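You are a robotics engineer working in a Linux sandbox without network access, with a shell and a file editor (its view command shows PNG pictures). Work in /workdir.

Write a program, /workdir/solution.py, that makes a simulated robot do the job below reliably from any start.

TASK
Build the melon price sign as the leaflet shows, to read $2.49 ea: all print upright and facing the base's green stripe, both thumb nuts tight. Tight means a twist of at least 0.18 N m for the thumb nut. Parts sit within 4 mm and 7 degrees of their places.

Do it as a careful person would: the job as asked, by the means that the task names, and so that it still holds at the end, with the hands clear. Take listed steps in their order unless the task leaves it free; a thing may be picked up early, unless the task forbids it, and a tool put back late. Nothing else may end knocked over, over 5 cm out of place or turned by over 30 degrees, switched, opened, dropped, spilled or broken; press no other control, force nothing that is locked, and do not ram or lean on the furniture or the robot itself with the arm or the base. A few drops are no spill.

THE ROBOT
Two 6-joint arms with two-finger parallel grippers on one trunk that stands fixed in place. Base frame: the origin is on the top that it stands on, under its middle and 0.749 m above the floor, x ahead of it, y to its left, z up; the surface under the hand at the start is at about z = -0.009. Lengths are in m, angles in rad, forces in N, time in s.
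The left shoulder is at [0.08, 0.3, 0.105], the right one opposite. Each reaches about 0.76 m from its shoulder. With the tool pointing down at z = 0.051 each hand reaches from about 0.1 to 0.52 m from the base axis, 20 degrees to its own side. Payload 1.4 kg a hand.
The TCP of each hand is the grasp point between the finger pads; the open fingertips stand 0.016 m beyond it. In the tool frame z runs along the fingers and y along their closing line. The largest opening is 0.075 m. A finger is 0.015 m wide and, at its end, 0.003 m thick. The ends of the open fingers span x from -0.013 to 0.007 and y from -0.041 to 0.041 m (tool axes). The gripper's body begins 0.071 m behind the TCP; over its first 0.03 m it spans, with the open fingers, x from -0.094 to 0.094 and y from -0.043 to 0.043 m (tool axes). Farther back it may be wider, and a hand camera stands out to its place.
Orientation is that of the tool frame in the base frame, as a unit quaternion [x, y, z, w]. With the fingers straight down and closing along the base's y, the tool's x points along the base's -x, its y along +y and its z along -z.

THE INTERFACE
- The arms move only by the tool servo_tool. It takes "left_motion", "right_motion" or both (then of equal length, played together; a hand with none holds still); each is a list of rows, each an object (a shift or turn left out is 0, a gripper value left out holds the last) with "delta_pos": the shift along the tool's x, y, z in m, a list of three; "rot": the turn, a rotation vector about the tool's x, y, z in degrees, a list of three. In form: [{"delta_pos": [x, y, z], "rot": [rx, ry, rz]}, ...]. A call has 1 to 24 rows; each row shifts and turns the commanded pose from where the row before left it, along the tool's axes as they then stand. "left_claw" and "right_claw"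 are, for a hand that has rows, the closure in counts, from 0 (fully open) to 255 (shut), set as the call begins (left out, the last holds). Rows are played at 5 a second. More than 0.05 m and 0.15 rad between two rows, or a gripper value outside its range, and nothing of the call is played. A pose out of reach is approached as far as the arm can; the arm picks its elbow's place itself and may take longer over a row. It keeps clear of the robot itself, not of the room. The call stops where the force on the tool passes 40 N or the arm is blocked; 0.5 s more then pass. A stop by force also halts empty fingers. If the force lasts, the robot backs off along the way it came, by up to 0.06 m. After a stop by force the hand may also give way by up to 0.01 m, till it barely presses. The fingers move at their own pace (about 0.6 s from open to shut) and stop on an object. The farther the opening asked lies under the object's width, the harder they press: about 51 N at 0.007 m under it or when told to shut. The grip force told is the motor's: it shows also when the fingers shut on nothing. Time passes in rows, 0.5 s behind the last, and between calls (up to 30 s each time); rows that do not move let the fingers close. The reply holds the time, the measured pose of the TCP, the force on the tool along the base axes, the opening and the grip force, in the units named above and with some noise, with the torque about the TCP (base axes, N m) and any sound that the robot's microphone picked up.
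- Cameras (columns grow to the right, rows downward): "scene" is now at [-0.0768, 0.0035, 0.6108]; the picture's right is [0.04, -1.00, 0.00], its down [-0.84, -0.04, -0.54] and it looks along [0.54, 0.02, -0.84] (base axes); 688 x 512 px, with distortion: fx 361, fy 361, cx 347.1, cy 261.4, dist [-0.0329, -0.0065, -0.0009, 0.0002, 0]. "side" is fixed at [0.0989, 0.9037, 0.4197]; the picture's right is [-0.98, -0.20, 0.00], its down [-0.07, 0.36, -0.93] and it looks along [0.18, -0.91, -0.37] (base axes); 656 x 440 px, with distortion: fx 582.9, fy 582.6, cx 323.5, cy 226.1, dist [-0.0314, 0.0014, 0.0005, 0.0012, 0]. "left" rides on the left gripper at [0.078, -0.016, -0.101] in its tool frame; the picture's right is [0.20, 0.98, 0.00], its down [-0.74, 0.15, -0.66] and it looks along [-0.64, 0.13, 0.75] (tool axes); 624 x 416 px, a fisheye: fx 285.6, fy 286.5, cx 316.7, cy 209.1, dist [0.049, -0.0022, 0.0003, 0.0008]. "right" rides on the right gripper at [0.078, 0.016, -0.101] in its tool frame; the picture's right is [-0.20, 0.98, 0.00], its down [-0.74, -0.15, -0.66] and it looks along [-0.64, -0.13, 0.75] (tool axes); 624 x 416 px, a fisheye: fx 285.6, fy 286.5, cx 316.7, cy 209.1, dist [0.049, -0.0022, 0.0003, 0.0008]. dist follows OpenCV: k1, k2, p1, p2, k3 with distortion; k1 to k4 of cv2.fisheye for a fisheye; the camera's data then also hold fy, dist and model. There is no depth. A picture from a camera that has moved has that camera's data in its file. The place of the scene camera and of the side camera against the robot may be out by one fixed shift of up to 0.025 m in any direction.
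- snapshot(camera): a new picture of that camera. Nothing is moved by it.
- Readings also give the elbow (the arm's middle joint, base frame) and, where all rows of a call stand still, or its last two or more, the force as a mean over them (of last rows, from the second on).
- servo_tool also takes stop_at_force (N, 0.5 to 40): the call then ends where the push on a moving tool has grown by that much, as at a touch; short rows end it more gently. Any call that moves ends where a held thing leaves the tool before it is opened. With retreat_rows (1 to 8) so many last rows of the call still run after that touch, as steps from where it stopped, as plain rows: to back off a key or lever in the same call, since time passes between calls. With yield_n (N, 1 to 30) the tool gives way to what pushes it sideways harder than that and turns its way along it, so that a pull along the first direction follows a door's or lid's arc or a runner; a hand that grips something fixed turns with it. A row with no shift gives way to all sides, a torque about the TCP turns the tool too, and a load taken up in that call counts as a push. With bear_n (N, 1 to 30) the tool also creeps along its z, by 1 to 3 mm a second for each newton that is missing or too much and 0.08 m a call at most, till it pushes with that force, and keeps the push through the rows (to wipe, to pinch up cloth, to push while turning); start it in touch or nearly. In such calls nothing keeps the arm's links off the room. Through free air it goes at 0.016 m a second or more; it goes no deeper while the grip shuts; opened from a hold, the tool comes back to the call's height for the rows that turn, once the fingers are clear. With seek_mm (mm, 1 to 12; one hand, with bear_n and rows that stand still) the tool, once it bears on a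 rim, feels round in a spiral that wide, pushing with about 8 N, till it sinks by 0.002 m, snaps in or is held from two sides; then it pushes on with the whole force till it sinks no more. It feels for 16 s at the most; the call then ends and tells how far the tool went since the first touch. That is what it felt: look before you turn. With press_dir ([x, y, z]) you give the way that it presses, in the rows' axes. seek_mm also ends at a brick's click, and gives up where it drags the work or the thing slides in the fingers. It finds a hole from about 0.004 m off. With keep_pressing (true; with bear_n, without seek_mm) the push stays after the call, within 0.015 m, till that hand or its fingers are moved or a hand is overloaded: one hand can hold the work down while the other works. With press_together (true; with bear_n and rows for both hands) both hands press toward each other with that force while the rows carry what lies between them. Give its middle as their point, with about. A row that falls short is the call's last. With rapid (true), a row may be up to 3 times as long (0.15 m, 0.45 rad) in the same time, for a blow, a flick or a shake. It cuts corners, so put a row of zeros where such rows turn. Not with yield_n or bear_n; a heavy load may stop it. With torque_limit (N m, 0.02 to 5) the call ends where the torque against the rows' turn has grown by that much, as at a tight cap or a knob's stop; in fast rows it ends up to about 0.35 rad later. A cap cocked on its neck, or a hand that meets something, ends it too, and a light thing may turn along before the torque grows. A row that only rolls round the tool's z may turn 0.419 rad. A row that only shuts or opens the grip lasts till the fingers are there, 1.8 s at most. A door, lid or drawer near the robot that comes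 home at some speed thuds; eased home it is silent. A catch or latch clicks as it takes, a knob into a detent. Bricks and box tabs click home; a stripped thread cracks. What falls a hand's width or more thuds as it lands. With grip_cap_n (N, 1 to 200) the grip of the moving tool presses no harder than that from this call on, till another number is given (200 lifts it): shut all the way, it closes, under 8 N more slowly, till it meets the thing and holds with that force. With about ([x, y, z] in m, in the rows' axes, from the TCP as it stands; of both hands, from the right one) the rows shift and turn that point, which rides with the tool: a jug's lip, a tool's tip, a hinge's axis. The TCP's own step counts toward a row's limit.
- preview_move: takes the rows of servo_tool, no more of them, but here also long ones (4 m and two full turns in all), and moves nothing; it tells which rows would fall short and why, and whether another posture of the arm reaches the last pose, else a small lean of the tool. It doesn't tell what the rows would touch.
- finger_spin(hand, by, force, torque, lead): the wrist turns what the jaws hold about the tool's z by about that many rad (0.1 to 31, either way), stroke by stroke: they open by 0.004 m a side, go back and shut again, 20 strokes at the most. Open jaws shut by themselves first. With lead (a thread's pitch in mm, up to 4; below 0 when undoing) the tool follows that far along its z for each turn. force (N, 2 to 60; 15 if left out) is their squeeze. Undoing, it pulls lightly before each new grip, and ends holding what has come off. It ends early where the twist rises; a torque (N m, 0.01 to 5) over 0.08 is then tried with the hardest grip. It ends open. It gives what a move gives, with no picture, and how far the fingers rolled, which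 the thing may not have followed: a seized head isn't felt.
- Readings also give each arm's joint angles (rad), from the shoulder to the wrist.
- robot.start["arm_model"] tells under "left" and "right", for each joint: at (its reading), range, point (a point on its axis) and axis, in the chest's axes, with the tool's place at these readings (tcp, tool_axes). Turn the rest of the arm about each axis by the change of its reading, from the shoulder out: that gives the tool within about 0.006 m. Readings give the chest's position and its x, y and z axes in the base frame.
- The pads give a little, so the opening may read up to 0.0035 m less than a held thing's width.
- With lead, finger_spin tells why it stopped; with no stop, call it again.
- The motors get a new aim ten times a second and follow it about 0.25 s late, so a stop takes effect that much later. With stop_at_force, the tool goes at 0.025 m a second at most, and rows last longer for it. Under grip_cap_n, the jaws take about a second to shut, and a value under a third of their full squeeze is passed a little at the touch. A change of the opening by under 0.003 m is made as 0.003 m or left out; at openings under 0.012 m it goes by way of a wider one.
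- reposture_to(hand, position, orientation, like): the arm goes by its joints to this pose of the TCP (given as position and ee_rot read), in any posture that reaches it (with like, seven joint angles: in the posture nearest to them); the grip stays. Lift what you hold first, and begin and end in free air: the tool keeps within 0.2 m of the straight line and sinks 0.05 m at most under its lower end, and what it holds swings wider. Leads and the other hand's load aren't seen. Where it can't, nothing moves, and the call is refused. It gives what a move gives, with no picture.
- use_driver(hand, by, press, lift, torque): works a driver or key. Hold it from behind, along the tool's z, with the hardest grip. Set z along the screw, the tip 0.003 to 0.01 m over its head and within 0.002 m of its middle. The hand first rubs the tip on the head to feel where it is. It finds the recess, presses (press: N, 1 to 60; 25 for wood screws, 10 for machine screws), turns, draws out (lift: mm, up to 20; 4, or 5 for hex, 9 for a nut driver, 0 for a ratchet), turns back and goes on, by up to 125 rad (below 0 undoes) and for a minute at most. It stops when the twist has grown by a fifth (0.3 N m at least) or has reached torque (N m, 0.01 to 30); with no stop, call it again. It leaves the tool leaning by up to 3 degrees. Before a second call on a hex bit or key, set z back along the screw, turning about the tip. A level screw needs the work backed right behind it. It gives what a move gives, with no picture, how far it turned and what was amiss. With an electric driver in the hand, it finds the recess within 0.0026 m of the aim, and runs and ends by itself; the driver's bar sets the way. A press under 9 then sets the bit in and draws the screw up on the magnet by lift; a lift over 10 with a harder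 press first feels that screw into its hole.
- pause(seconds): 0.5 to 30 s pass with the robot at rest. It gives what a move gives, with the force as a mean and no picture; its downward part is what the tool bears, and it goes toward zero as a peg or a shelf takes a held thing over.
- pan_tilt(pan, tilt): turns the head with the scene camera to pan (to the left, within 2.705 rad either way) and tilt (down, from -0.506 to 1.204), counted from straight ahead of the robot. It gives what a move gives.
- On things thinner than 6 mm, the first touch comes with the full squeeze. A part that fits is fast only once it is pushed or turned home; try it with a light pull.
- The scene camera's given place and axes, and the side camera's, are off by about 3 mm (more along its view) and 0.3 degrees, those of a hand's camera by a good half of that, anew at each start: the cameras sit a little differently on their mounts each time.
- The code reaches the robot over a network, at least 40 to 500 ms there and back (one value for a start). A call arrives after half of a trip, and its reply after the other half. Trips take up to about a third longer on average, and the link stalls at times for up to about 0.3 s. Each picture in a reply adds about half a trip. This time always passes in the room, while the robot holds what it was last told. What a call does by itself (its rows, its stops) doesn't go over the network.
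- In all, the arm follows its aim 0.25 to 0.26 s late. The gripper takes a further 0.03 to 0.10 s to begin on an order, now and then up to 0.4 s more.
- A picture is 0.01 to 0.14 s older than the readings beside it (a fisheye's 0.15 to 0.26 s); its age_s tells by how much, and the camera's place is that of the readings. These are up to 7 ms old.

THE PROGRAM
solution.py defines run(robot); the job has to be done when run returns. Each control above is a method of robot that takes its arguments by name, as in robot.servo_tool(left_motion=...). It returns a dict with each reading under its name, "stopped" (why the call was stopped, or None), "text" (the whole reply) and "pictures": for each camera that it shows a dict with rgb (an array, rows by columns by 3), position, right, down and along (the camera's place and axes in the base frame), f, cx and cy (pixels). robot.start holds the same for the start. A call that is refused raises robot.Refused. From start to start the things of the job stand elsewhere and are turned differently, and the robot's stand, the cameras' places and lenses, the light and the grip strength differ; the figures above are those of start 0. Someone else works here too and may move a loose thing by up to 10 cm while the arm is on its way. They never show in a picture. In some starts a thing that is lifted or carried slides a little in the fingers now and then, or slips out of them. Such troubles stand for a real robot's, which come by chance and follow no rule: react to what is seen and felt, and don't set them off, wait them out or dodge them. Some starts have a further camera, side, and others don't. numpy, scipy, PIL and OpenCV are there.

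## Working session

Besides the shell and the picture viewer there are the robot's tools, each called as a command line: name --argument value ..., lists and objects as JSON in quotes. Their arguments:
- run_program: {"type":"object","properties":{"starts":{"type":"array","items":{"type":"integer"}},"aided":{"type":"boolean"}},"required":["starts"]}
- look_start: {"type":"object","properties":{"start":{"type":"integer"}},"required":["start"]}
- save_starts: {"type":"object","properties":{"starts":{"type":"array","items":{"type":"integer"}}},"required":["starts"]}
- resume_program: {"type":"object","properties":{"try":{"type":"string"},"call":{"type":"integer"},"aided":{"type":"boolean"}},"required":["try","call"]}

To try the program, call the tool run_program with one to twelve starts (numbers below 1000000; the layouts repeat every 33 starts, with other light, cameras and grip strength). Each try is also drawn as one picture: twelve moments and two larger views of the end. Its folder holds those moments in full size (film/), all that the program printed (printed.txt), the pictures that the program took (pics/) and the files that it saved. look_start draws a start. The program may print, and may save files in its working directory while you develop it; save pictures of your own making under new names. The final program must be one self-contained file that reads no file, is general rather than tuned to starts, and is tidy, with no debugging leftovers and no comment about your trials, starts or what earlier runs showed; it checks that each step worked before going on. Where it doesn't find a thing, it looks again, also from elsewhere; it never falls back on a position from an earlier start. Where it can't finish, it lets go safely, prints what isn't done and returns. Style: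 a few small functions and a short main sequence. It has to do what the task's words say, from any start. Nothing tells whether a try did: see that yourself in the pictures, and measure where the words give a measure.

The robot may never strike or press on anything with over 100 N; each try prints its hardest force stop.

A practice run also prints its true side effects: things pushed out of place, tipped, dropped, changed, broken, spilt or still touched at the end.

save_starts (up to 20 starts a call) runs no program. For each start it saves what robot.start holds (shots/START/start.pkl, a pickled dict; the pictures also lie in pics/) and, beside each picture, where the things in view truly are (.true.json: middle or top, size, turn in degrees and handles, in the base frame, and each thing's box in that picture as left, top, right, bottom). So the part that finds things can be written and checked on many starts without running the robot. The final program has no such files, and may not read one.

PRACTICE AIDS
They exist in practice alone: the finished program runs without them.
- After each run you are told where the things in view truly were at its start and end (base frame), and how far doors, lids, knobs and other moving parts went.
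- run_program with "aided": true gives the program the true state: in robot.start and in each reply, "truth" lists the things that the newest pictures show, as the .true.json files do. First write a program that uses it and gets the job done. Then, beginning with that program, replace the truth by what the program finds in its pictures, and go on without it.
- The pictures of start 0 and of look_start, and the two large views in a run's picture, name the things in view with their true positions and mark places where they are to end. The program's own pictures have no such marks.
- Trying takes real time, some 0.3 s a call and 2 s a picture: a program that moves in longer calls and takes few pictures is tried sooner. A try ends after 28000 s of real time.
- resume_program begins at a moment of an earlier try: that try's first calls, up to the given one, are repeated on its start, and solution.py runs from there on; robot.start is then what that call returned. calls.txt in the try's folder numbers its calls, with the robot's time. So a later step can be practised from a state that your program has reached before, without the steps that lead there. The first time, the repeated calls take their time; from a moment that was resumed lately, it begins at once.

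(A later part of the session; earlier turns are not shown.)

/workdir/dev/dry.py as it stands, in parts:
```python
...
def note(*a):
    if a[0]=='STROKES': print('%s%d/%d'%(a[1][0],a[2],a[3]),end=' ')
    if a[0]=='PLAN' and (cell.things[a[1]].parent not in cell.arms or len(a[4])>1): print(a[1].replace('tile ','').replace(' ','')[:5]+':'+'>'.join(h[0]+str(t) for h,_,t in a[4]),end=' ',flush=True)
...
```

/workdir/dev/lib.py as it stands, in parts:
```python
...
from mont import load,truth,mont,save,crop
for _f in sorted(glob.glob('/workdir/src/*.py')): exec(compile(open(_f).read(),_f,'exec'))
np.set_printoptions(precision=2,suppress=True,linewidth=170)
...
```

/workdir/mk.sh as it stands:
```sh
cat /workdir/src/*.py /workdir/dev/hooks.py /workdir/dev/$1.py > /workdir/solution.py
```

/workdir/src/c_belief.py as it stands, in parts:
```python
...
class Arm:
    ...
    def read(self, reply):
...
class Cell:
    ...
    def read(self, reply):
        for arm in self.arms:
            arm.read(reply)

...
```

```bash
cd /workdir; bash mk.sh m3; cd dev; cat dryall.sh; bash dryall.sh "list(range(33))" 2>&1 | tail -40 | cut -c1-200
```

```text
(python3 dry.py "$1[::2]" > /tmp/dry0.txt 2>&1) & python3 dry.py "$1[1::2]" > /tmp/dry1.txt 2>&1; wait
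cat /tmp/dry0.txt /tmp/dry1.txt | grep -o "^[0-9][0-9]* \|!!.*\|.*Error.*" | sed "s/array//g; s/\['fetch', 'plan', 'plan'\]//" | tr '\n' ' ' | sed 's/!!/\n!!/g'
Still running in the background as job /tmp/bash_jobs.1000/dfd8f22d679f (pid 13369).
```

```bash
cd /workdir; cat src/b_shapes.py src/d_vision.py
```

```text
def beads(a, b, radius, count):
    """A row of balls (x, y, z, radius), given in mm."""
    return np.c_[np.linspace(a, b, count), np.full(count, radius)] * MM


def finger_balls(depths):
    """Balls that fill a finger at these distances from its tip."""
    radii = np.interp(depths, [0, 31, 61], [1.4, 4.5, 11])
    return np.vstack([beads((7 - r, r, 16 - d), (1.3 * r - 5 - .88 * d, r, 16 - d), r, 2 + (d > 10))
                      for d, r in zip(depths, radii)])


FINGER = [finger_balls([1.5, 7, 13, 21, 31]),
          np.vstack([finger_balls([32, 44, 58]), beads((-6, 15, -57), (-82, 14, -61), 15, 4)])]
LIMBS = [(0, beads((0, 0, -40), (15, 0, 40), 52, 3)),
         (1, beads((0, 0, 50), (0, 0, 264), 42, 5)),
         (2, beads((30, 0, 45), (190, 0, 60), 42, 4)),
         (3, np.vstack([beads((0, 0, 0), (62, 0, -74), 42, 3), beads((0, 0, -74), (0, 0, -74), 38, 1)])),
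         (6, beads((-44, 0, -115), (-44, 0, -140), 36, 2)),
         (6, np.vstack([beads((-1, y, -85), (-80, y, -88), 22, 3) for y in (-26, 26)])),
         (6, beads((-2, 0, -83), (-84, 0, -83), 13, 7)),
         (6, beads((10, 0, -115), (55, 0, -112), 16, 3))]


def arm_balls(hand, opening):
    """The arm as convex groups of balls: a list of (link, balls)."""
    camera = np.array([[85, -17 * SIDE[hand], -109, 20]]) * MM
    return LIMBS + [(6, camera)] + [(6, (balls + [0, opening / 2, 0, 0]) * [1, s, 1, 1]) for balls in FINGER for s in (1, -1)]


# ---------------------------------------------------------------- shapes (mm)
# A part's origin is the middle of its foot; x runs along it, z up, the print faces -y.

SHARP, HOLE, ROUND = range(3)
UP = np.array([0, 0, 1.])
EDGE_NUMBERS = itertools.count()


def line(a, b, face, other_face, kind=SHARP, number=None):
    """Samples of an edge: point, step to the next, the two face normals, kind, edge number."""
    a, b = np.array(a, float) * MM, np.array(b, float) * MM
    n = max(1, round(norm(b - a) / .0015))
    rest = np.r_[(b - a) / n, face, other_face, kind, next(EDGE_NUMBERS) if number is None else number]
    return np.c_[a + (np.arange(n)[:, None] + .5) / n * (b - a), np.tile(rest, (n, 1))]


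def rect(w, d, x=0, y=0):
    return [(x + i * w / 2, y + j * d / 2) for i, j in ((-1, -1), (1, -1), (1, 1), (-1, 1))]


def arc(r, x=0, y=0, angles=range(0, 360, 20)):
    return [(x + r * np.cos(t), y + r * np.sin(t)) for t in np.radians(angles)]


def loft(rings, kind=SHARP, foot=True):
    """Edges of a solid through rings (anticlockwise outline, height) with equally many corners."""
    rings = np.array([np.c_[outline, [z] * len(outline)] for outline, z in rings], float)
    nexts = np.roll(rings, -1, 1)
    faces = np.cross(nexts[1:] - rings[:-1], rings[1:] - nexts[:-1])
    faces = np.r_[[0 * rings[0] - UP], faces / norm(faces, axis=-1)[..., None], [0 * rings[0] + UP]]
    edges = []
    for k, i in np.ndindex(rings.shape[:2]):
        if (k or foot) and faces[k, i] @ faces[k + 1, i] < .99:
            edges.append(line(rings[k, i], nexts[k, i], faces[k, i], faces[k + 1, i]))
        if k:
            edges.append(line(rings[k - 1, i], rings[k, i], faces[k, i], faces[k, i - 1], kind))
    return np.vstack(edges)


def prism(outline, low, high, kind=SHARP, foot=True):
    return loft([(outline, low), (outline, high)], kind, foot)


def hole(outline, z):
    return np.vstack([line([*a, z], [*b, z], UP, UP, HOLE) for a, b in zip(outline, outline[1:] + outline[:1])])


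def moved(edges, rotation):
    return np.c_[apply(rotation, edges[:, :12].reshape(-1, 3)).reshape(-1, 12), edges[:, 12:]]


def cutout(outline):
    """Edges of a standing 4 mm sheet."""
    return moved(prism(outline, -2, 2, ROUND), turn('x', PI / 2))


def box(w, d, low, high, x=0, y=0):
    return np.array([x, y, (low + high) / 2, w / 2, d / 2, (high - low) / 2]) * MM


class Shape:
    """Edges to look for, and boxes (middle, half size) that hide and obstruct."""

    def __init__(self, edges, boxes):
        self.edges, self.boxes = np.vstack(edges), np.array(boxes)
        self.size = np.ptp(self.edges[:, :3], axis=0)
        cells = np.unique(np.round(self.edges[:, :3] / .012), axis=0, return_index=True)[1]
        self.points = self.edges[cells, :3]


def block(w, d, h, holes=()):
    return Shape([prism(rect(w, d), 0, h)] + [hole(outline, h) for outline in holes], [box(w, d, 0, h)])


def plate(w, d, h, lead_in):
    return Shape([loft([(rect(w - 4, d / 2), 0), (rect(w, d), lead_in), (rect(w, d), h)])], [box(w, d, 0, h)])


def post_shape():
    def grooved(half):
        return [(-12, -9), (12, -9), (12, -half), (5, -half), (5, half), (12, half), (12, 9), (-12, 9)]

    lower = loft([(rect(19, 13), 0), (rect(24, 18), 4), (rect(24, 18), 76.5)])
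    stud = [(arc(r, STUD, 0, range(0, 360, 30)), z) for r, z in ((3, 143), (3, 165.5), (2, 167))]
    return Shape([lower[lower[:, 2] < .0764], loft(stud, ROUND, foot=False),
                  loft([(grooved(2.65), 76.5), (grooved(2.65), 139), (grooved(4.6), 143)], foot=False)],
                 [box(24, 18, 0, 76.5), box(17, 18, 0, 143, -3.5), box(5.5, 5.5, 143, 167, STUD)]
                 + [box(24, d, 0, h, 0, s * (9 - d / 2)) for s in (-1, 1) for d, h in ((6.3, 139), (4.4, 143))])


def star_outline():
    rays = [arc(24 if angle % 30 else 28, 0, 39.5, [angle])[0] for angle in range(-60, 241, 15)]
    return [(-12, 0), (12, 0)] + rays


FINGER_OUTLINE = np.array([(7, 59.2, -45), (7, 46.4, -15), (7, 40, 16), (7, 37.5, 16), (-4.9, 37.5, 16),
                           (-23.8, 37.8, -6), (-45.7, 39.5, -30)])
OPEN_FINGERS = Shape([line(a * [1, s, 1], b * [1, s, 1], UP, -UP)
                      for a, b in zip(FINGER_OUTLINE, FINGER_OUTLINE[1:]) for s in (1, -1)], [])
STUD = -3
BASE = block(274, 90, 24, [rect(38.6, 6.7, 41 * i) for i in range(-2, 3)] + [rect(25.2, 19.5, x) for x in (-116, 116)])
TILE = plate(37, 5, 68, 3)
POST = post_shape()
STRIP = plate(220.4, 4, 18, 2)
PANEL = plate(220.4, 4, 47, 2)
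BAR = block(268, 20, 12, [outline for s in (-1, 1) for outline in (arc(4.2, 119 * s), rect(25.2, 5.2, 45 * s))])
NUT = Shape([loft([(arc(12.7), 5), (arc(12.2), 15)], ROUND), hole(arc(3.5, 0, 0, range(0, 360, 30)), 15)],
            [box(24, 24, 5, 15), box(10, 10, 0, 5)])
RIND = hole(arc(27, 0, 44, range(180, 361, 20)) + arc(29.3, 0, 44, range(360, 179, -20)), 2)
MELON = Shape([cutout([(-12, 0), (12, 0)] + arc(32, 0, 44, np.r_[-68:1:17, 180:249:17])), moved(RIND, turn('x', PI / 2))],
              [box(64, 4, 18, 44), box(24, 4, 0, 18)])
STAR = Shape([cutout(star_outline())], [box(54, 4, 15, 67), box(24, 4, 0, 15)])
TILE_HOLDER = Shape([prism(rect(220, 110), 0, 17.7), prism(rect(220, 41, 0, 34.5), 17.7, 50, foot=False)],
                    [box(220, 110, 0, 17.7), box(220, 41, 0, 50, 0, 34.5)])
POST_HOLDER = block(280, 60, 24)
PANEL_HOLDER = block(170, 90, 14)
LEAFLET = Shape([moved(prism(rect(420, 315, 0, 157.5), -1, 0), turn('x', 1.))],
                [box(420, 200 - y, 0, 1.56 * y + 45, 0, 100 + y / 2) for y in range(0, 160, 30)])
WALL = Shape([line((0, 0, 0), (1, 0, 0), -UP, -UP)], [box(3000, 100, 0, 1000, 0, 50)])


# ---------------------------------------------------------------- measuring with edges

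def camera_pose(picture):
    T = shift(*picture['position'])
    T[:3, :3] = Rotation.from_matrix(np.transpose([picture[k] for k in ('right', 'down', 'along')])).as_matrix()
    return T


def hidden(eye, points, thing, own):
    """Which points the thing hides from the eye; own marks those that lie on the thing itself."""
    found = np.zeros(len(points), bool)
    for T, half in thing.solids():
        origin, rays = (eye - T[:3, 3]) @ T[:3, :3], (points - eye) @ T[:3, :3] + 1e-12
        a, b = (-half + 2e-4 - origin) / rays, (half - 2e-4 - origin) / rays
        enter, leave = np.minimum(a, b).max(1), np.maximum(a, b).min(1)
        found |= (0 < enter) & (enter < leave) & (np.where(own, leave, enter) < 1)
    return found


class View:
    """What a hand's camera is expected to show from where it is now."""

    def __init__(self, arm):
        self.arm, self.cell = arm, arm.cell
        self.data = arm.cell.robot.start['pictures'][arm.hand]
        self.postures = [(other.q, other.bend) for other in self.cell.arms]
        self.covers, self.eye = list(self.robot_covers()), arm.camera.pose()[:3, 3]

    def __enter__(self):
        """Within a with block the arms count as standing where they stood for this view."""
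        now = [(other.q, other.bend) for other in self.cell.arms]
        for other, (other.q, other.bend) in zip(self.cell.arms, self.postures):
            other.wobble(1)
        self.postures = now
        return self

    def __exit__(self, *error):
        self.__enter__()

    def project(self, points):
        """Pixels of points given in the camera's frame."""
        zoom, dx, dy = self.cell.belief.mean[self.arm.lens]
        r = np.hypot(points[..., 0], points[..., 1]) + 1e-12
        angle = np.arctan2(r, points[..., 2])
        scale = self.data['f'] * (1 + zoom) * angle * np.polyval([*self.data['dist'][::-1], 1], angle ** 2) / r
        return points[..., :2] * scale[..., None] + [self.data['cx'] + dx, self.data['cy'] + dy]

    def rays(self, pixels):
        """Directions in the camera's frame in which the pixels look."""
        offsets, table = (pixels - [self.data['cx'], self.data['cy']]) / self.data['f'], np.linspace(0, 1.4, 100)
        r = norm(offsets, axis=1) + 1e-9
        angle = np.interp(r, table * np.polyval([*self.data['dist'][::-1], 1], table ** 2), table)
        return np.c_[offsets * (np.sin(angle) / r)[:, None], np.cos(angle)]

    def robot_covers(self):
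        """For the lens rim and each piece of the robot: the pixels it covers, and its bounding planes on the near side."""
        rim = np.ones(self.data['rgb'].shape[:2], np.uint8)
        cv2.circle(rim, (round(self.data['cx']), round(self.data['cy'])), round(1.14 * self.data['f']), 0, -1)
        rim[[0, -1]] = rim[:, [0, -1]] = 1
        yield rim, np.zeros((0, 3)), np.zeros(0)
        for arm in self.cell.arms:
            frames = inv(self.arm.camera.pose()) @ arm.frames(arm.q)
            for link, balls in arm_balls(arm.hand, arm.opening):
                points = apply(frames[link], (balls[:, None, :3] + balls[:, None, 3:] * SPHERE).reshape(-1, 3))
                normals = SPHERE @ frames[link][:3, :3].T
                bounds = (points @ normals.T).max(0)
                points = points[points[:, 2] > np.maximum(.3 * norm(points, axis=1), .035)]
                if len(points) > 2:
                    hull = cv2.convexHull(self.project(points).round().astype(np.int32))
                    cover = cv2.polylines(cv2.fillConvexPoly(np.zeros_like(rim), hull, 1), [hull], True, 1, 4)
                    yield cover, normals[bounds < 0], bounds[bounds < 0] + .006 * (arm is self.arm and arm.opening < .008)

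    def pixels(self, points):
        """Pixels of points of the room, and whether the robot leaves them in sight."""
        local = apply(inv(self.arm.camera.pose()), points)
        pixels, seen = self.project(local), np.ones(local.shape[:-1], bool)
        index = np.clip(pixels, 0, np.array(self.data['rgb'].shape[1::-1]) - 1).astype(int)
        for cover, normals, bounds in self.covers:
            covered = seen & (cover[index[..., 1], index[..., 0]] > 0)
            seen[covered] = (local[covered] @ normals.T > bounds - .001).any(1)
        return pixels, seen

    def in_sight(self, thing, points):
        """Pixels of points given in the thing's frame, and whether nothing but the thing itself hides them."""
        points = apply(thing.pose(), points)
        pixels, seen = self.pixels(points)
        for other in self.cell.things.values():
            seen &= (other is thing) | ~hidden(self.eye, points.reshape(-1, 3), other, False).reshape(seen.shape)
        return pixels, seen

    def edges(self, things):
        """Visible edge samples: pixel, normal, kind, edge number, owner, pixel shift per uncertain number."""
        camera, camera_sway, found = self.arm.camera.pose(), self.arm.camera.sway(), []
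        to_camera, eye = inv(camera), camera[:3, 3]
        for owner, thing in enumerate(things):
            T, edges = thing.pose(), thing.shape.edges
            points = apply(T, edges[:, :3])
            facing = (edges[:, 6:12].reshape(-1, 2, 3) @ ((eye - points) @ T[:3, :3])[..., None])[..., 0] > 0
            pixels, keep = self.pixels(points)
            keep &= facing.any(1) & ~(facing.all(1) & (edges[:, 12] == ROUND))
            for part in self.cell.load_of(thing)[1:]:
                keep &= (edges[:, 12] != HOLE) | (np.abs(apply(inv(part.pose()), points)) > part.shape.size / [2, 2, 1] + .003).any(1)
            along = self.project(apply(to_camera @ T, edges[:, :3] + edges[:, 3:6])) - pixels
            length = norm(along, axis=1) + 1e-9
            grain = np.hypot(1, .08 / norm(points - eye, axis=1))
            keep &= np.diff(np.floor(np.cumsum(np.minimum(length / grain / (2 if thing.parent in self.cell.arms else 3.5), 1) * keep)), prepend=0) > 0
            points, pixels, normals = points[keep], pixels[keep], (along[:, ::-1] * [-1, 1] * (grain / length)[:, None])[keep]
            nudged = self.project(apply(to_camera, points[:, None] + 1e-5 * np.eye(3))) - pixels[:, None]
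            slope = (nudged @ normals[..., None])[..., 0] / 1e-5
            H = np.c_[slope, np.cross(points, slope)] @ (thing.sway() - camera_sway)
            H[:, self.arm.lens] = np.c_[((pixels - [self.data['cx'], self.data['cy']]) * normals).sum(1), normals]
            found.append(np.c_[points, pixels, normals, edges[keep, 12:], np.full(len(H), owner), H / grain[keep, None] ** 2])
        found = np.vstack(found)
        for thing in self.cell.things.values():
            if len(found):
                found = found[~hidden(eye, found[:, :3], thing, thing in things and found[:, 9] == things.index(thing))]
        return found[:, 3:5], found[:, 5:7], *found[:, 7:10].T.astype(int), found[:, 10:]


SPHERE = np.array([p / norm(p) for p in itertools.product((-1, 0, 1), repeat=3) if any(p)])
SLIDES = np.kron([[-.008], [.008], [-.016], [.016]], [[0, 0, 1], [1, 0, 0]])


def best_fit(A, offsets, weights, starts, widths):
    """Soft matching of predicted edges to candidate offsets from many starts; returns the best."""
    for width in widths:
        pull = weights * np.exp(-.5 * ((offsets - (starts @ A.T)[..., None]) / width) ** 2)
        total = pull.sum(2) + .15
        trust, target = 1 - .15 / total, (pull * offsets).sum(2) / total
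        stiffness = max(2 * width, 1) ** 2 * np.eye(A.shape[1]) + (A.T * trust[:, None]) @ A
        starts = np.linalg.solve(stiffness, (target @ A)[..., None])[..., 0]
    best = np.argmax(np.log(total).sum(1) - (starts ** 2).sum(1))
    return starts[best], trust[best], target[best] / (trust[best] + 1e-9)


class Photo(View):
    """A new picture of a hand's camera."""

    def __init__(self, arm):
        arm.cell.read(arm.cell.robot.pause(seconds=.5))
        super().__init__(arm)
        self.rgb = arm.cell.robot.snapshot(camera=arm.hand)['pictures'][arm.hand]['rgb']
        self.light = cv2.GaussianBlur(255 * (self.rgb.astype(np.float32) / 255) ** 2.2, (0, 0), .6)
        self.expected, self.found, self.surprise = collections.Counter(), collections.Counter(), 0

    def colours(self, thing, points):
        """Colours at rows of points of the thing, and whether these are in sight."""
        pixels, seen = self.in_sight(thing, points)
        return log_colours(sample(cv2.GaussianBlur(self.rgb, (3, 3), .7), pixels)) - self.arm.wood, seen

    def contrasts(self, pixels, normals, kinds, reach):
        """Offsets and weights of the strongest steps in colour along each normal."""
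        steps = np.arange(-reach - 1.5, reach + 1.6, .5)
        lines = pixels[:, None] + steps[:, None] * normals[:, None]
        side = normals[:, None, ::-1] * [1, -1]
        colour = np.mean([cv2.remap(self.light, (lines + k * side).astype(np.float32), None, cv2.INTER_LINEAR,
                                    borderMode=cv2.BORDER_REPLICATE) for k in range(-2, 3)], 0)
        change = colour[:, 2:] - colour[:, :-2]
        size = np.sqrt((change ** 2).mean(2)) * ((kinds[:, None] != HOLE) | (change.sum(2) > 0))
        a, b, c = size[:, :-2], size[:, 1:-1], size[:, 2:]
        strength = ((b > a) & (b >= c)) * b / np.sqrt(colour[:, 2:-2].mean(2) + 20)
        offsets = steps[2:-2] + np.clip(.25 * (a - c) / np.minimum(a - 2 * b + c, -1e-6), -1, 1)
        best = np.arange(len(pixels))[:, None], np.argsort(-strength, 1)[:, :6 if reach > 5 else 2]
        return offsets[best], strength[best] ** 3 / (strength[best] ** 3 + .027)

    def match(self, things, least=.55):
        """Fits the edges of things to the picture; the belief keeps the fit if enough of them are there."""
        belief = self.cell.belief
        pixels, normals, kinds, numbers, owners, H = self.edges(things)
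        if len(H) < 10:
            return 0
        prior, root = belief.mean, belief.root()
        widest = min(36, 3 * np.percentile(norm(H @ root, axis=1), 90) + 3)
        z = np.zeros(len(prior))
        for stage, reach in enumerate([r for r in (widest, widest / 4, widest / 10) if r > 2.5] + [2]):
            if stage:
                belief.mean = prior + root @ z
                pixels, normals, kinds, numbers, owners, H = self.edges(things)
                belief.mean = prior
                if len(H) < 10:
                    return 0
            A = H @ root
            offsets, weights = self.contrasts(pixels, normals, kinds, reach)
            offsets += (A @ z)[:, None]
            some = slice(None, None, 1 + len(A) // 250 * (reach > 4))
            power, modes = (part[..., -24:] for part in np.linalg.eigh(A.T @ A / len(A)))
            scatter = self.cell.random.normal(size=(80 if reach > 10 else 25 if reach > 4 else 1, 24))
            scatter[0] = 0
            starts = z @ modes + scatter / np.sqrt(1 + bool(stage) * np.abs(power) * (4 / reach) ** 2)
            widths = np.geomspace(max(reach / 4.5, .8), max(reach / 24, .7), 8 if reach > 4 else 4)
            fit, trust, target = best_fit(A[some] @ modes, offsets[some], weights[some], starts, widths)
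            z = modes @ fit
        worth = 1 / np.sqrt(3 + np.bincount(numbers)[numbers])
        for owner, thing in enumerate(things):
            self.expected[thing], self.found[thing] = worth @ (owners == owner), worth @ ((owners == owner) & (trust > .5))
        share, self.surprise = np.average(trust > .5, weights=worth), z @ z
        if share > least:
            weight = trust / (.2 + .06 * np.bincount(numbers, trust)[numbers])
            spread = inv(np.eye(len(z)) + A.T * weight @ A)
            belief.mean, belief.cov = prior + root @ spread @ (A.T * weight @ target), root @ spread @ root.T
        return share

    def share(self, thing):
        return self.found[thing] / max(self.expected[thing], 3)

    def lacks(self, thing, least=.4):
        found, expected = (sum(counts[part] for part in self.cell.load_of(thing)) for counts in (self.found, self.expected))
        return expected > 8 and found < least * expected

    def match_loosely(self, thing, things, noise, jumps=(0,)):
        """Like match, but lets the thing have moved by a jump and the noise where that explains clearly more edges."""
        belief, outcomes = self.cell.belief, []
        prior = belief.mean, belief.cov
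        for loose, jump in [(False, 0)] + [(True, jump) for jump in jumps]:
            belief.mean, belief.cov = prior
            thing.loosen(noise * loose)
            belief.mean[thing.at[:3]] += jump
            share = self.match(things)
            count = sum(self.expected[t] for t in things)
            missing = (1 - share) * count + loose * (.07 * count + 1.5) + .3 * self.surprise
            if not loose or (share > (.82 if np.any(jump) else .6) and count > .7 * outcomes[0][1]):
                outcomes.append((missing, count, belief.mean, belief.cov, self.expected.copy(), self.found.copy()))
            if share > .88 or count < 8:
                break
        _, _, belief.mean, belief.cov, self.expected, self.found = min(outcomes, key=lambda outcome: outcome[0])
        if belief.mean is not outcomes[0][2]:
            note('   moved', thing.name, np.array([o[:2] for o in outcomes]).ravel(), 1000 * (belief.mean - prior[0])[thing.at])

    def match_slid(self, thing):
        """Tries whether a held thing that fits poorly has slid a long way between the fingers."""
        if thing.parent in self.cell.arms and self.share(thing) < .85:
            self.match_loosely(thing, [thing], thing.slide(3, 3), SLIDES)

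    def match_ends(self, thing):
        """Slides the strip along itself onto its lime colour; edges tell little about that."""
        (length, depth, height), belief = thing.shape.size, self.cell.belief
        x, shifts, eye = np.arange(-170, 171) * MM, np.arange(-45, 46) * MM, apply(inv(thing.pose()), self.eye)[0]
        colours, seen = self.colours(thing, np.stack(np.broadcast_arrays(x, [[-MM], [0], [MM]], height / 2), -1))
        overhang = np.abs(x - eye[0]) / max(abs(2 * eye[1] / depth), abs(2 * eye[2] / height - 1), 1)
        votes = seen.all(0) * np.clip(limeness(colours).max(0) / .12 - 1.8, -1, 1)
        scores = (np.abs(x - shifts[:, None]) < length / 2 + overhang) @ votes - .2 * np.abs(shifts) / MM
        if scores.max() > max(scores[45] + 2, 35) and self.share(thing) > .55:
            note('   ends', thing.name, shifts[np.argmax(scores)] * 1000, scores.max(), scores[45])
            thing.loosen(doubt([2, 0, 0], 0))
            belief.mean[thing.at[0]] += shifts[np.argmax(scores)]
            self.match([thing])

    def match_all(self):
        roots = [thing for thing in self.cell.things.values() if thing.root() is thing]
        sizes = {thing: len(self.edges(self.cell.load_of(thing))[0]) for thing in roots}
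        for thing in sorted(filter(sizes.get, roots), key=sizes.get, reverse=True):
            if thing.parent in self.cell.arms:
                self.match_loosely(thing, [thing], thing.slide(3, 4))
            else:
                thing.loosen(thing.drift(.2, .03))
                self.match_loosely(thing, self.cell.load_of(thing), thing.drift(4, 2, askew=thing.fallen))
            for part in self.cell.load_of(thing)[1:]:
                if part.shape in (POST, BAR) and self.expected[part] > 8 and self.share(part) < .7:
                    self.match_loosely(part, [part], 5 * part.play())
        return self


def look(arm, sought=None):
    """Takes a picture and corrects the belief with all known things that it shows; searches wider for a sought one."""
    photo = Photo(arm).match_all()
    if sought:
        photo.match_slid(sought)
    if sought and sought.root() is not sought and photo.share(sought) < .7:
        photo.match_loosely(sought, [sought], 2 * sought.play())
    if sought and photo.lacks(sought) and sought.root().parent is arm.cell.table:
        photo.match_loosely(sought.root(), arm.cell.load_of(sought.root()), sought.root().drift(12, 3))
    if sought and sought.shape is STRIP and sought.parent is not arm.other():
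        photo.match_ends(sought)
    return photo


def seen_share(photos, thing):
    """The share of the thing's edges that matched pictures have where they should be."""
    return (sum(photo.found[thing] for photo in photos) + 1) / (sum(photo.expected[thing] for photo in photos) + 1)


def common_spots(photos):
    """Spots seen in two pictures: the numbers of both pictures and the two rays."""
    sift, matcher, spots, pairs = cv2.SIFT_create(1200, contrastThreshold=.02), cv2.BFMatcher(), [], []
    for photo in photos:
        keys, looks = sift.detectAndCompute(photo.rgb, 1 - np.max([cover for cover, *_ in photo.covers], 0))
        spots.append((photo.rays(np.reshape([key.pt for key in keys], (-1, 2))), looks))
    for (i, (rays, looks)), (j, (other_rays, other_looks)) in itertools.combinations(enumerate(spots), 2):
        if min(len(rays), len(other_rays)) > 2:
            forth, back = ({a.queryIdx: a.trainIdx for a, b in matcher.knnMatch(*two, 2) if a.distance < .72 * b.distance}
                           for two in ((looks, other_looks), (other_looks, looks)))
            found = [np.r_[i, j, rays[a], other_rays[b]] for a, b in forth.items()
                     if back.get(b) == a and rays[a] @ other_rays[b] < .9999]
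            pairs += found[::1 + len(found) // 40]
    pairs = np.reshape(pairs, (-1, 8))
    return pairs[:, :2].T.astype(int), np.array([pairs[:, 2:5], pairs[:, 5:]])


def align_cameras(photos):
    """Corrects the calibration of the arms so that the rays to a spot from different pictures meet."""
    belief, (numbers, rays) = photos[0].cell.belief, common_spots(photos)
    prior, root = belief.mean, belief.root()
    z = np.zeros(len(prior))
    for width in np.geomspace(.08, .005, 16):
        poses, sways = [], []
        for photo in photos:
            with photo:
                poses.append(photo.arm.camera.pose())
                sways.append(photo.arm.camera.sway() @ root)
        poses, sways = np.array(poses)[numbers], np.array(sways)[numbers]
        (a, b), eyes = (poses[..., :3, :3] @ rays[..., None])[..., 0], poses[..., :3, 3]
        moments = np.cross(eyes, [a, b])
        scale = norm(np.cross(eyes[1] - eyes[0], [a, b]), axis=(0, 2))
        miss = (a * moments[1] + b * moments[0]).sum(1) / scale
        slope = np.c_[np.cross(b, a), np.cross(moments[1], a) + np.cross(b, moments[0])] / scale[:, None]
        A = (slope[:, None] @ (sways[1] - sways[0]))[:, 0]
        weight = 1e4 / (1 + (miss / width) ** 4)
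        spread = inv(np.eye(len(z)) + A.T * weight @ A)
        z = spread @ (A.T * weight @ (A @ z - miss))
        belief.mean = prior + root @ z
    belief.cov = root @ spread @ root.T
```

```bash
cd /workdir; sed -n '1,/^def survey/p' src/g_find.py; grep -n "note(\|\.last" src/*.py | cut -c1-120
```

```text
# ---------------------------------------------------------------- finding things by colour
# A tint is the middle and the spread of (red/green, blue/green, brightness), as logarithms against the table's wood.

WOOD = (0, 0, 0), (.07, .09, 1)
DARK = (-.13, .21, -.65), (.05, .07, .4)
GREY = (-.15, .2, -.12), (.06, .08, .3)
PALE = (-.1, .14, 0), (.05, .05, .5)
WHITE = (-.13, .19, .55), (.06, .07, .25)
PAPER = (-.12, .17, 0), (.07, .07, 3)
GOLD = (.1, -.8, -.3), (.14, .3, 1)
LIME = (-.33, -.75, -.6), (.12, .35, 1)
GREEN = (-.55, -.1, -1), (.17, .15, 1)
RED = (.85, .14, -.6), (.25, .2, 1)
TINTS = {BASE: [DARK], BAR: [DARK], TILE_HOLDER: [GREY, PALE], POST_HOLDER: [GREY, PALE],
         PANEL_HOLDER: [GREY, GREEN], TILE: [WHITE, PALE], POST: [WHITE, PALE], STRIP: [LIME], PANEL: [GREEN],
         NUT: [GOLD], STAR: [GOLD], MELON: [RED, GREEN], LEAFLET: [PAPER]}
PITCH = .0025
GRID = np.moveaxis(np.mgrid[-.15:.95:PITCH, -.95:.85:PITCH, :1], 0, -1)[:, :, 0]
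AWAY = shift(z=-50)
FLAT = turn('x', -PI / 2)
RESTS = {STRIP: [np.eye(4), FLAT], POST: FLAT @ turn('z', np.arange(4) * PI / 2),
         BAR: turn('x', np.arange(4) * PI / 2), NUT: turn('x', np.arange(3) * PI / 2)}


def log_colours(rgb):
    red, green, blue = np.moveaxis(np.log(rgb + 6.), -1, 0)
    return np.stack([red - green, blue - green, (red + green + blue) / 3], -1)


def likeness(colours, tints):
    return np.max([np.exp(-.5 * (((colours - middle) / spread) ** 2).sum(-1)) for middle, spread in tints], 0)


def limeness(colours):
    return np.minimum(colours @ [-1, -.4, 0], colours @ [.7, -2, 0])


def sample(image, pixels):
    return cv2.remap(image.astype(np.float32), pixels.astype(np.float32), None, cv2.INTER_LINEAR)


def measure_wood(arm, photos):
    """Notes the colour that the table has for this arm's camera."""
    colours = []
    for photo in photos:
        with photo:
            pixels, seen = photo.pixels(GRID[100:260:4, 180:540:4])
        colours += [sample(photo.rgb, pixels)[seen]] * (photo.arm is arm)
    arm.wood = np.median(log_colours(np.vstack(colours)), 0)


def chart(photos, tints, height, ignored=(), unknown=0.):
    """A map of the level at this height over the table: how much it has the tints; the ignored things count as unknown."""
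    total, weights = .02 * unknown, .02
    for photo in photos:
        with photo:
            points, camera = apply(photo.cell.table.pose() @ shift(z=height), GRID), photo.arm.camera.pose()
            (pixels, seen), free = photo.pixels(points), np.ones(photo.rgb.shape[:2], np.uint8)
            for thing in ignored:
                corners = photo.project(apply(inv(camera) @ thing.pose(), thing.shape.points))
                cv2.fillConvexPoly(free, cv2.convexHull(corners.round().astype(np.int32)), 0)
        rays = points - camera[:3, 3]
        weight = seen * sample(cv2.erode(free, None), pixels) * (rays[..., 2] / norm(rays, axis=-1)) ** 4
        total += weight * sample(likeness(log_colours(cv2.blur(photo.rgb, (3, 3))) - photo.arm.wood, tints), pixels)
        weights += weight
    return (total / weights).astype(np.float32)


def patches(level, width, depth):
    """The places where a patch of this size stands out most on a chart, as (score, pose)."""
    reach = int(np.hypot(width, depth) / 2 / PITCH) + 6
    cells = np.moveaxis(np.mgrid[-reach:reach + 1, -reach:reach + 1], 0, -1) * PITCH
    yaws, scores = np.arange(0, PI, .01 / max(width, depth, .06)), []
    for yaw in yaws:
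        u, v = np.moveaxis(np.abs(cells @ turn('z', yaw)[:2, :2]) - [width / 2, depth / 2], -1, 0)
        zones = (u < 0) & (v < 0), (np.abs(u - .007) < .006) & (v < 0), (np.abs(v - .007) < .006) & (u < 0)
        scores.append(cv2.filter2D(level, -1, sum(k * zone / zone.sum() for k, zone in zip((1, -.5, -.5), zones))))
    best, yaws = np.max(scores, 0), yaws[np.argmax(scores, 0)]
    peaks = (best == cv2.dilate(best, np.ones((15, 15)))) & (best > max(.1, .6 * best.max()))
    return sorted(zip(best[peaks], shift(*GRID[peaks].T) @ turn('z', yaws[peaks])), key=first, reverse=True)[:3]


def tally(photo, thing):
    """How many of the thing's edges and how many samples of its colour a matched picture has, and should have."""
    core = thing.shape.boxes[0]
    colours, seen = photo.colours(thing, core[:3] + np.linspace([-.9, -.8, .7], [.9, .8, .7], 12)[None] * core[3:])
    return [photo.found[thing], (likeness(colours, TINTS[thing.shape])[seen] > .1).sum()], [photo.expected[thing], seen.sum()]


def evidence(photos, things):
    """Fits the things to the pictures; returns the share of their edges and colours that is there, and how much was expected."""
    counts = np.zeros((len(things), 2, 2))
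    for photo in photos:
        with photo:
            photo.found, photo.expected = collections.Counter(), collections.Counter()
            photo.match(things)
            if things[0].shape is STRIP:
                photo.match_ends(things[0])
            counts += [tally(photo, thing) for thing in things]
    found, expected = counts[:, 0], counts[:, 1] + 3
    return (found / expected)[:1 if things[0].shape is BASE else None].mean(0) @ [.8, .2], expected[:, 0].sum()


def choose(photos, thing, guesses, detail=0., least=.6):
    """Puts the thing at the guess (parent, pose, doubt) that the pictures bear out best, if any is good enough.

    With detail, a guess gains by explaining more edges than the others."""
    cell, belief = thing.cell, thing.belief
    before = thing.parent, thing.rest, belief.mean, belief.cov
    outcomes, room = [(0, before)], Room(cell.arms[0], cell.load_of(thing), [])
    for guess in guesses:
        thing.attach(*guess)
        share, count = evidence(sorted(photos, key=lambda photo: norm(photo.eye - thing.middle()))[:8], cell.load_of(thing))
        housed = guess[0] is not cell.table
        if share > least and (housed or room.gaps(thing.middle()[None], 0)[0] > 0):
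            outcomes.append((share + .04 * housed + detail * np.log(count), (*guess[:2], belief.mean, belief.cov)))
        belief.mean, belief.cov = before[2:]
    note('choose', thing.name, len(guesses), 100 * np.sort([o[0] for o in outcomes])[::-1][:6])
    thing.parent, thing.rest, belief.mean, belief.cov = max(outcomes, key=first)[1]


def first(items):
    return items[0]


def ground_at(thing, places):
    """Heights over the table of the low things at these places, other than this one."""
    cell, tops = thing.cell, []
    for T, half in cell.solids(cell.load_of(thing)):
        x, y, z = (inv(T) @ cell.table.pose() @ places)[..., :3, 3].T
        tops.append((half[2] - z) * ((abs(x) < half[0]) & (abs(y) < half[1]) & (half[2] - z < .06)))
    return np.max(tops, 0)


def leanings(thing, place, width, depth):
    """Poses in which a slab may lean on what is under it at this place, along or across."""
    steps, slopes, found = np.linspace(-.5, .5, 25), np.linspace(-.8, .8, 161), []
    for axis, size, spots in (('y', width, shift(steps * width)), ('x', depth, shift(0, -steps * depth))):
        lifts = (ground_at(thing, place @ spots) + np.outer(slopes, steps * size)).max(1)
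        k = np.argmin(lifts)
        found += [shift(z=lifts[k]) @ place @ turn(axis, np.arctan(slopes[k]))] * bool(abs(slopes[k]) > .005)
    return found


def charted(photos, thing, height):
    """The chart of the thing's tints, without the known things that look like it."""
    shape, others = thing.shape, [other for other in thing.cell.things.values() if other.root() is not thing]
    alike = [other for other in others if other.shape in TINTS and not other.lost()
             and (LEAFLET in (shape, other.shape) or TINTS[other.shape][0] == TINTS[shape][0])]
    return thing.cell.top * chart(photos, [WHITE] if shape in (TILE, POST) else TINTS[shape], height, alike, .35 * thing.fallen)


def standing_places(photos, thing):
    """Guesses at where the thing stands on the table."""
    shape = thing.shape
    width, depth, height = (.42, .04, 0) if shape is LEAFLET else 2 * shape.boxes[0, 3:]
    flips = turn('z', [0] if shape in (BAR, STRIP, NUT) else [0, PI]) @ shift(0, -depth / 2 * (shape is LEAFLET))
    places = [T @ flip for _, T in patches(charted(photos, thing, .7 * height), width, depth)
              for flip in flips if ground_at(thing, T) < .012]
    return [(thing.cell.table, T, thing.drift(5, 2, T)) for T in places if shape is not BASE or T[:, 0] @ thing.local()[:, 0] > 0]


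def fallen_places(photos, thing):
    """Guesses at where the part lies, on whichever side, on the table or on something else."""
    levels, guesses = [charted(photos, thing, height) for height in (.005, .016, .028)], []
    boxes, table = thing.shape.boxes, thing.cell.table
    for rest in RESTS.get(thing.shape, [FLAT]):
        corners = apply(rest, np.r_[boxes[:, :3] - boxes[:, 3:], boxes[:, :3] + boxes[:, 3:]])
        width, depth, _ = np.ptp(corners, axis=0)
        poses = shift(*-corners.min(0) - [width / 2, depth / 2, 0]) @ rest
        poses = turn('z', [0, PI] if thing.shape in (POST, NUT, MELON, STAR) else [0]) @ poses
        for _, T in sorted((patch for level in levels for patch in patches(level, width, depth)), key=first)[-5:]:
            for askew, ground in enumerate([shift(z=ground_at(thing, T)) @ T] + leanings(thing, T, width, depth)):
                guesses += [(table, pose, thing.drift(5, 2, pose, askew)) for pose in ground @ poses]
    return guesses


def find_table(photos):
    """Marks the table on the chart; returns the corners of its outline and its four directions."""
    wood = cv2.erode(np.uint8(chart(photos, [WOOD], 0) > .4), None)
    outline = cv2.convexHull(max(cv2.findContours(wood, cv2.RETR_EXTERNAL, cv2.CHAIN_APPROX_SIMPLE)[0], key=cv2.contourArea))
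    photos[0].cell.top = cv2.fillConvexPoly(np.zeros_like(wood), outline, 1)
    return GRID[outline[:, 0, 1], outline[:, 0, 0]], turn('z', np.radians(np.arange(0, 360, 90) - cv2.minAreaRect(outline)[2]))


def raise_walls(cell, corners, sides):
    """The table stands in a corner of the room, with walls behind the leaflet and to its right."""
    back = np.argmax(sides[:, :, 1] @ cell.things['leaflet'].pose()[:, 1])
    for name, side, gap in (('back wall', sides[back], .02), ('side wall', sides[back - 1], .05)):
        Thing(cell, name, WALL, cell.table, side @ shift(0, (corners @ side[:3, 1]).max() + gap), doubt(0, 0))


# ---------------------------------------------------------------- telling front from back

# Each front has an ink, which is a change of colour, and boxes (left, right, low, high): a field, then the print on it.
BLACK_INK, RED_INK, ORANGE_INK, GREEN_INK = (0, 0, -1), (.25, 0, 0), (1.3, 0, 0), (-.7, -.7, 0)
PRINTS = {BASE: (GREEN_INK, (-120, 120, 2, 22), (-100, 100, 7, 17)),
          TILE: (BLACK_INK, (-16, 16, 3, 65), (-11, 11, 18, 62)),
          'tile $': (BLACK_INK, (-16, 16, 3, 65), (-5, 8, 33, 60)),
          'tile ea': (BLACK_INK, (-16, 16, 3, 65), (-13, 13, 21, 42)),
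          STRIP: (BLACK_INK, (-102, 102, 7, 13), (-88, -36, 0, 18), (-18, 88, 0, 18)),
          PANEL: (RED_INK, (-102, 102, 12, 35), (-90, -62, 20, 35)),
          MELON: (RED_INK, (-9, 9, 3, 40), (-9, 9, 19, 40)),
          STAR: (ORANGE_INK, (-17, 17, 21, 56), (-15, 15, 26, 34), (-15, 15, 41, 49))}


def print_of(thing):
    """The ink, a grid (x, z) over the field of the front, and where on it the print is, upright and upside down."""
    ink, (left, right, low, high), *boxes = PRINTS.get(thing.name, PRINTS[thing.shape])
    z, x = np.mgrid[low:high + 1, left:right + 1]
    mask = np.any([(a <= x) & (x <= b) & (c <= z) & (z <= d) for a, b, c, d in boxes], 0)
    return ink, x * MM, z * MM, (mask, mask[::-1, ::-1])


def face_of(thing, side):
    """A grid of points on the front (-1) or the back (1)."""
    _, x, z, _ = print_of(thing)
    return np.stack([-side * x, 0 * x + side * thing.shape.size[1] / 2, z], -1)


def amounts_of_print(thing, colours, seen):
    """How much more of the ink a face has where the print would be, upright and upside down."""
    ink, x, z, masks = print_of(thing)
    terms = [np.stack([mask, x, z, x * x, np.ones_like(x)], -1)[seen] for mask in masks]
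    return [np.linalg.lstsq(A, colours[seen] @ ink, rcond=None)[0][0] for A in terms]


def face_views(arm, thing):
    """Readings from which the arm's camera sees an unread face, as (worth, arm, readings, side)."""
    here, choices = arm.q, viewpoints(arm, thing.middle(), None if arm.other().held() else [])
    eyes = (inv(thing.pose()) @ arm.frames(choices)[-1] @ arm.camera.local())[:, :3, 3]
    detail, views = np.abs(eyes[:, 1]) / norm(eyes, axis=1) ** 2 * np.isin(np.sign(eyes[:, 1]), thing.unread), []
    for k in np.argsort(-detail)[:30]:
        arm.q, side = choices[k], np.sign(eyes[k, 1])
        seen = View(arm).in_sight(thing, face_of(thing, side)[::3, ::3])[1]
        views.append((detail[k] * seen.mean() ** 3, arm, choices[k], side))
    arm.q = here
    return views


def read_face(cell, thing):
    """Looks at an unread face from close by; returns which face, and how much print there is in its two zones."""
    views = [view for arm in cell.arms if not arm.held() for view in face_views(arm, thing) if view[0] > .3]
    for worth, arm, q, side in sorted(views, key=first, reverse=True)[:6]:
        open_to(arm, .075)
        if arm.other().held() is not thing:
            make_way(arm.other(), [q])
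        if reach(arm, q):
            photo = look(arm, thing)
            note('FACE', thing.name, side, worth, photo.share(thing))
            if photo.lacks(thing):
                raise Astray(f'the {thing.name} is not where it was')
            return side, amounts_of_print(thing, *photo.colours(thing, face_of(thing, side)))
    raise Setback(f'no view of the face of the {thing.name}')


def find_front(cell, thing):
    """Tells by the print which way round the thing is. Top and foot of a fallen plate are told by its front only."""
    side, (upright, upside_down) = read_face(cell, thing)
    note('ink', upright, upside_down)
    printed, reversible = max(upright, upside_down) > .08, thing.fallen and thing.shape in (TILE, STRIP, PANEL)
    if printed != (side < 0):
        thing.reverse('z')
    if printed and reversible and upside_down > upright:
        thing.reverse('y')
    thing.unread = (-1,) * (reversible and not printed)


# ---------------------------------------------------------------- surveying the table

NARROW_VIEWS = [(-.2, -1), (-1.05, -1), (-.5, 0), (.1, 0), (.15, 1)]
WIDE_VIEWS = [(.9, 1), (.55, 0), (.3, -1)]
KIT = [('base', BASE, []),
       ('tile holder', TILE_HOLDER, [(f'tile {sign}', TILE, (54 * (i % 4) - 81, 70 * (i // 4) - 35, 32 * (i // 4) + 6))
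                                     for i, sign in enumerate('9 $ 7 2. 5 ea 4 3.'.split())]),
       ('post holder', POST_HOLDER, [('post 1', POST, (-102, 0, 5)), ('post 2', POST, (-42, 0, 5)),
                                     ('star topper', STAR, (28, 0, 15)), ('melon topper', MELON, (110, 0, 15))]),
       ('panel holder', PANEL_HOLDER, [('name panel', PANEL, (0, 25, 4))]),
       ('leaflet', LEAFLET, []), ('origin strip', STRIP, []), ('cross bar', BAR, []), ('nut 1', NUT, []), ('nut 2', NUT, [])]


def calibrate_camera(arm):
    """Places the camera against its own open fingers."""
    photo, fingers = Photo(arm), Frame(arm.cell.belief, arm, np.eye(4), doubt(.2, .2))
    photo.covers, fingers.shape = [], OPEN_FINGERS
    photo.match([fingers], least=.6)


def over_table(arm, q):
    """Whether the hand stays over the table at the readings q; beyond its edges there may be walls."""
    rows, columns, _ = ((joined(arm.balls(q, .075)[3:])[0] - GRID[0, 0]) / PITCH).astype(int).T
    return arm.cell.top[rows, columns].all()


def survey(cell, views, aside=0.):
src/d_vision.py:229:            note('   moved', thing.name, np.array([o[:2] for o in outcomes]).ravel(), 1000 * (belief
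src/d_vision.py:245:            note('   ends', thing.name, shifts[np.argmax(scores)] * 1000, scores.max(), scores[45])
src/g_find.py:120:    note('choose', thing.name, len(guesses), 100 * np.sort([o[0] for o in outcomes])[::-1][:6])
src/g_find.py:252:            note('FACE', thing.name, side, worth, photo.share(thing))
src/g_find.py:262:    note('ink', upright, upside_down)
src/h_task.py:18:    note('GRIP', arm.opening * 1000)
src/h_task.py:240:    note('   ..', job.miss(-1) * 1000, job.miss(1) * 1000, arm.cell.last[arm.hand + '_contact_force'])
src/h_task.py:310:        note('down', height * 1000)
src/h_task.py:324:            note('push', height * 1000, job.miss() * 1000)
src/h_task.py:348:    note('SITS', job.miss(-1) * 1000, job.miss(1) * 1000)
src/h_task.py:371:        note('STEP', end)
src/h_task.py:399:    note('LEAN', (inv(base) @ job.part.pose())[1, 3] * 1000)
src/h_task.py:459:    note('twists', 100 * np.array(twists))
src/h_task.py:467:    note('STROKES', arm.hand, np.degrees(np.ptp(angles)), np.degrees(np.arccos(-grasp[2, 2])))
src/h_task.py:480:        note('STROKE', turned, nut.local()[2, 3] * 1000, arm.torque, cell.last[arm.hand + '_contact_fo
src/h_task.py:562:            note('SETBACK', setback)
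src/h_task.py:574:    note('INSPECT', np.array([100 * seen_share(photos, job.part) for job in jobs]))
```

```bash
cd /workdir; cat > dev/final.py <<'E'
"""Writes the final single file: src without the note() calls."""
import ast, glob, sys, builtins
src = ''.join(open(f).read() for f in sorted(glob.glob('/workdir/src/*.py')))
def is_note(n): return isinstance(n, ast.Expr) and isinstance(n.value, ast.Call) and getattr(n.value.func, 'id', '') == 'note'
drop = set()
for n in ast.walk(ast.parse(src)):
    if is_note(n) or (isinstance(n, ast.If) and not n.orelse and all(map(is_note, n.body))):
        drop |= set(range(n.lineno, n.end_lineno + 1))
out = ''.join(l for i, l in enumerate(src.splitlines(True), 1) if i not in drop).replace('for worth, arm, q, side in', 'for _, arm, q, side in')
open(sys.argv[1], 'w').write(out)
tree = ast.parse(out)
loads = {n.id for n in ast.walk(tree) if isinstance(n, ast.Name) and isinstance(n.ctx, ast.Load)} | {n.attr for n in ast.walk(tree) if isinstance(n, ast.Attribute) and isinstance(n.ctx, ast.Load)}
defs = {n.name for n in ast.walk(tree) if isinstance(n, (ast.FunctionDef, ast.ClassDef))} | {n.id for n in ast.walk(tree) if isinstance(n, ast.Name) and isinstance(n.ctx, ast.Store)} | {n.attr for n in ast.walk(tree) if isinstance(n, ast.Attribute) and isinstance(n.ctx, ast.Store)}
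print('unused:', sorted(defs - loads))
args = {a.arg for n in ast.walk(tree) if isinstance(n, ast.arguments) for a in n.args + [x for x in (n.vararg, n.kwarg) if x]} | {n.name for n in ast.walk(tree) if isinstance(n, ast.ExceptHandler)}
print('undefined:', sorted({n.id for n in ast.walk(tree) if isinstance(n, ast.Name)} - defs - args - set(dir(builtins)) - {'np', 'cv2', 'collections', 'itertools', 'Rotation'}))
for f in ast.walk(tree):
    if isinstance(f, ast.FunctionDef):
        st = {n.id for n in ast.walk(f) if isinstance(n, ast.Name) and isinstance(n.ctx, ast.Store)} | {a.arg for a in f.args.args}
        ld = {n.id for n in ast.walk(f) if isinstance(n, ast.Name) and isinstance(n.ctx, ast.Load)}
        if st - ld - {'_', 'self'}: print(f.name, 'unused locals', st - ld - {'_', 'self'})
print(len(out.splitlines()), 'lines; longest', max(map(len, out.splitlines())), '; >125:', sum(len(l) > 125 for l in out.splitlines()))
E
python dev/final.py /tmp/final.py; awk 'length>125{print FILENAME":"FNR": "$0}' src/*.py | cut -c5-
```

```text
unused: ['_', '__exit__']
undefined: []
shake unused locals {'base'}
enter unused locals {'attempt'}
2241 lines; longest 150 ; >125: 22
b_shapes.py:30:     return LIMBS + [(6, camera)] + [(6, (balls + [0, opening / 2, 0, 0]) * [1, s, 1, 1]) for balls in FINGER for s in (1, -1)]
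c_belief.py:106:         return doubt([mm, mm / 20, mm], degrees * np.array([.3, 3, .3] if by_edges else [.1, 1, .1]), inv(self.local()) @ PAD)
d_vision.py:104:                 keep &= (edges[:, 12] != HOLE) | (np.abs(apply(inv(part.pose()), points)) > part.shape.size / [2, 2, 1] + .003).any(1)
d_vision.py:108:             keep &= np.diff(np.floor(np.cumsum(np.minimum(length / grain / (2 if thing.parent in self.cell.arms else 3.5), 1) * keep)), prepend=0) > 0
d_vision.py:109:             points, pixels, normals = points[keep], pixels[keep], (along[:, ::-1] * [-1, 1] * (grain / length)[:, None])[keep]
d_vision.py:114:             found.append(np.c_[points, pixels, normals, edges[keep, 12:], np.full(len(H), owner), H / grain[keep, None] ** 2])
d_vision.py:229:             note('   moved', thing.name, np.array([o[:2] for o in outcomes]).ravel(), 1000 * (belief.mean - prior[0])[thing.at])
e_motion.py:81:         for way_out in (T @ shift(z=-ESCAPE), shift(z=ESCAPE) @ T, T @ shift(ESCAPE, 0, -ESCAPE), T @ shift(-ESCAPE, 0, -ESCAPE)):
f_plan.py:32:             + [(shift(x * MM, y, z * MM) @ edges, span, 4 + 300 * abs(y)) for x, z in EDGE_SPOTS[shape] for y in (-.006, 0, .006)])
f_plan.py:184:     """Moves the empty hand to where its camera will tell most about the wanted numbers, clear of the other arm's postures."""
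g_find.py:89:     return [photo.found[thing], (likeness(colours, TINTS[thing.shape])[seen] > .1).sum()], [photo.expected[thing], seen.sum()]
g_find.py:93:     """Fits the things to the pictures; returns the share of their edges and colours that is there, and how much was expected."""
g_find.py:152:     return thing.cell.top * chart(photos, [WHITE] if shape in (TILE, POST) else TINTS[shape], height, alike, .35 * thing.fallen)
g_find.py:162:     return [(thing.cell.table, T, thing.drift(5, 2, T)) for T in places if shape is not BASE or T[:, 0] @ thing.local()[:, 0] > 0]
g_find.py:185:     return GRID[outline[:, 0, 1], outline[:, 0, 0]], turn('z', np.radians(np.arange(0, 360, 90) - cv2.minAreaRect(outline)[2]))
h_task.py:70:     slips = PAD @ turn('y', np.linspace(-.9, .9, 13)) @ inv(PAD) @ part.rest @ shift(z=np.array([[0], [-.008], [.008], [-.016]]))
h_task.py:71:     choose(photos, part, [(arm, T, part.slide(5, 4)) for T in [part.local(), *slips.reshape(-1, 4, 4)]], detail=.25, least=.4)
h_task.py:210:         tipped = [shift(corner, 0, self.depth + z) @ turn('y', tip) @ shift(-corner) for z in (.002 * held - .006, .009) if tip]
h_task.py:250:             host.belief.impose(normal @ (point_sway(job.part, point) - point_sway(host, point)), normal @ (point - origin), .0007)
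h_task.py:270:     postures = [arm.joints(job.tool(shift(z=z)) @ back) for z in (.006, -job.depth) for back in (np.eye(4), STANDOFF)] + [arm.q]
h_task.py:289:         return max(np.abs((job.miss(e) - slant[:3, 3])[:2] * [.4 if end else 1, 1]).max() for e in ([end] if end else [-1, 1]))
h_task.py:430:         stages = [(nut.pose() @ shift(z=z - nut.local()[2, 3]) @ turn('z', angles) @ grasp, 0 * angles + .04) for z in (.154, .161)]
h_task.py:498:         return Job(things[name], [(host, x + end * half, host.shape.size[2]) for end in (-1, 1)], abs(half), depth, **options)
```

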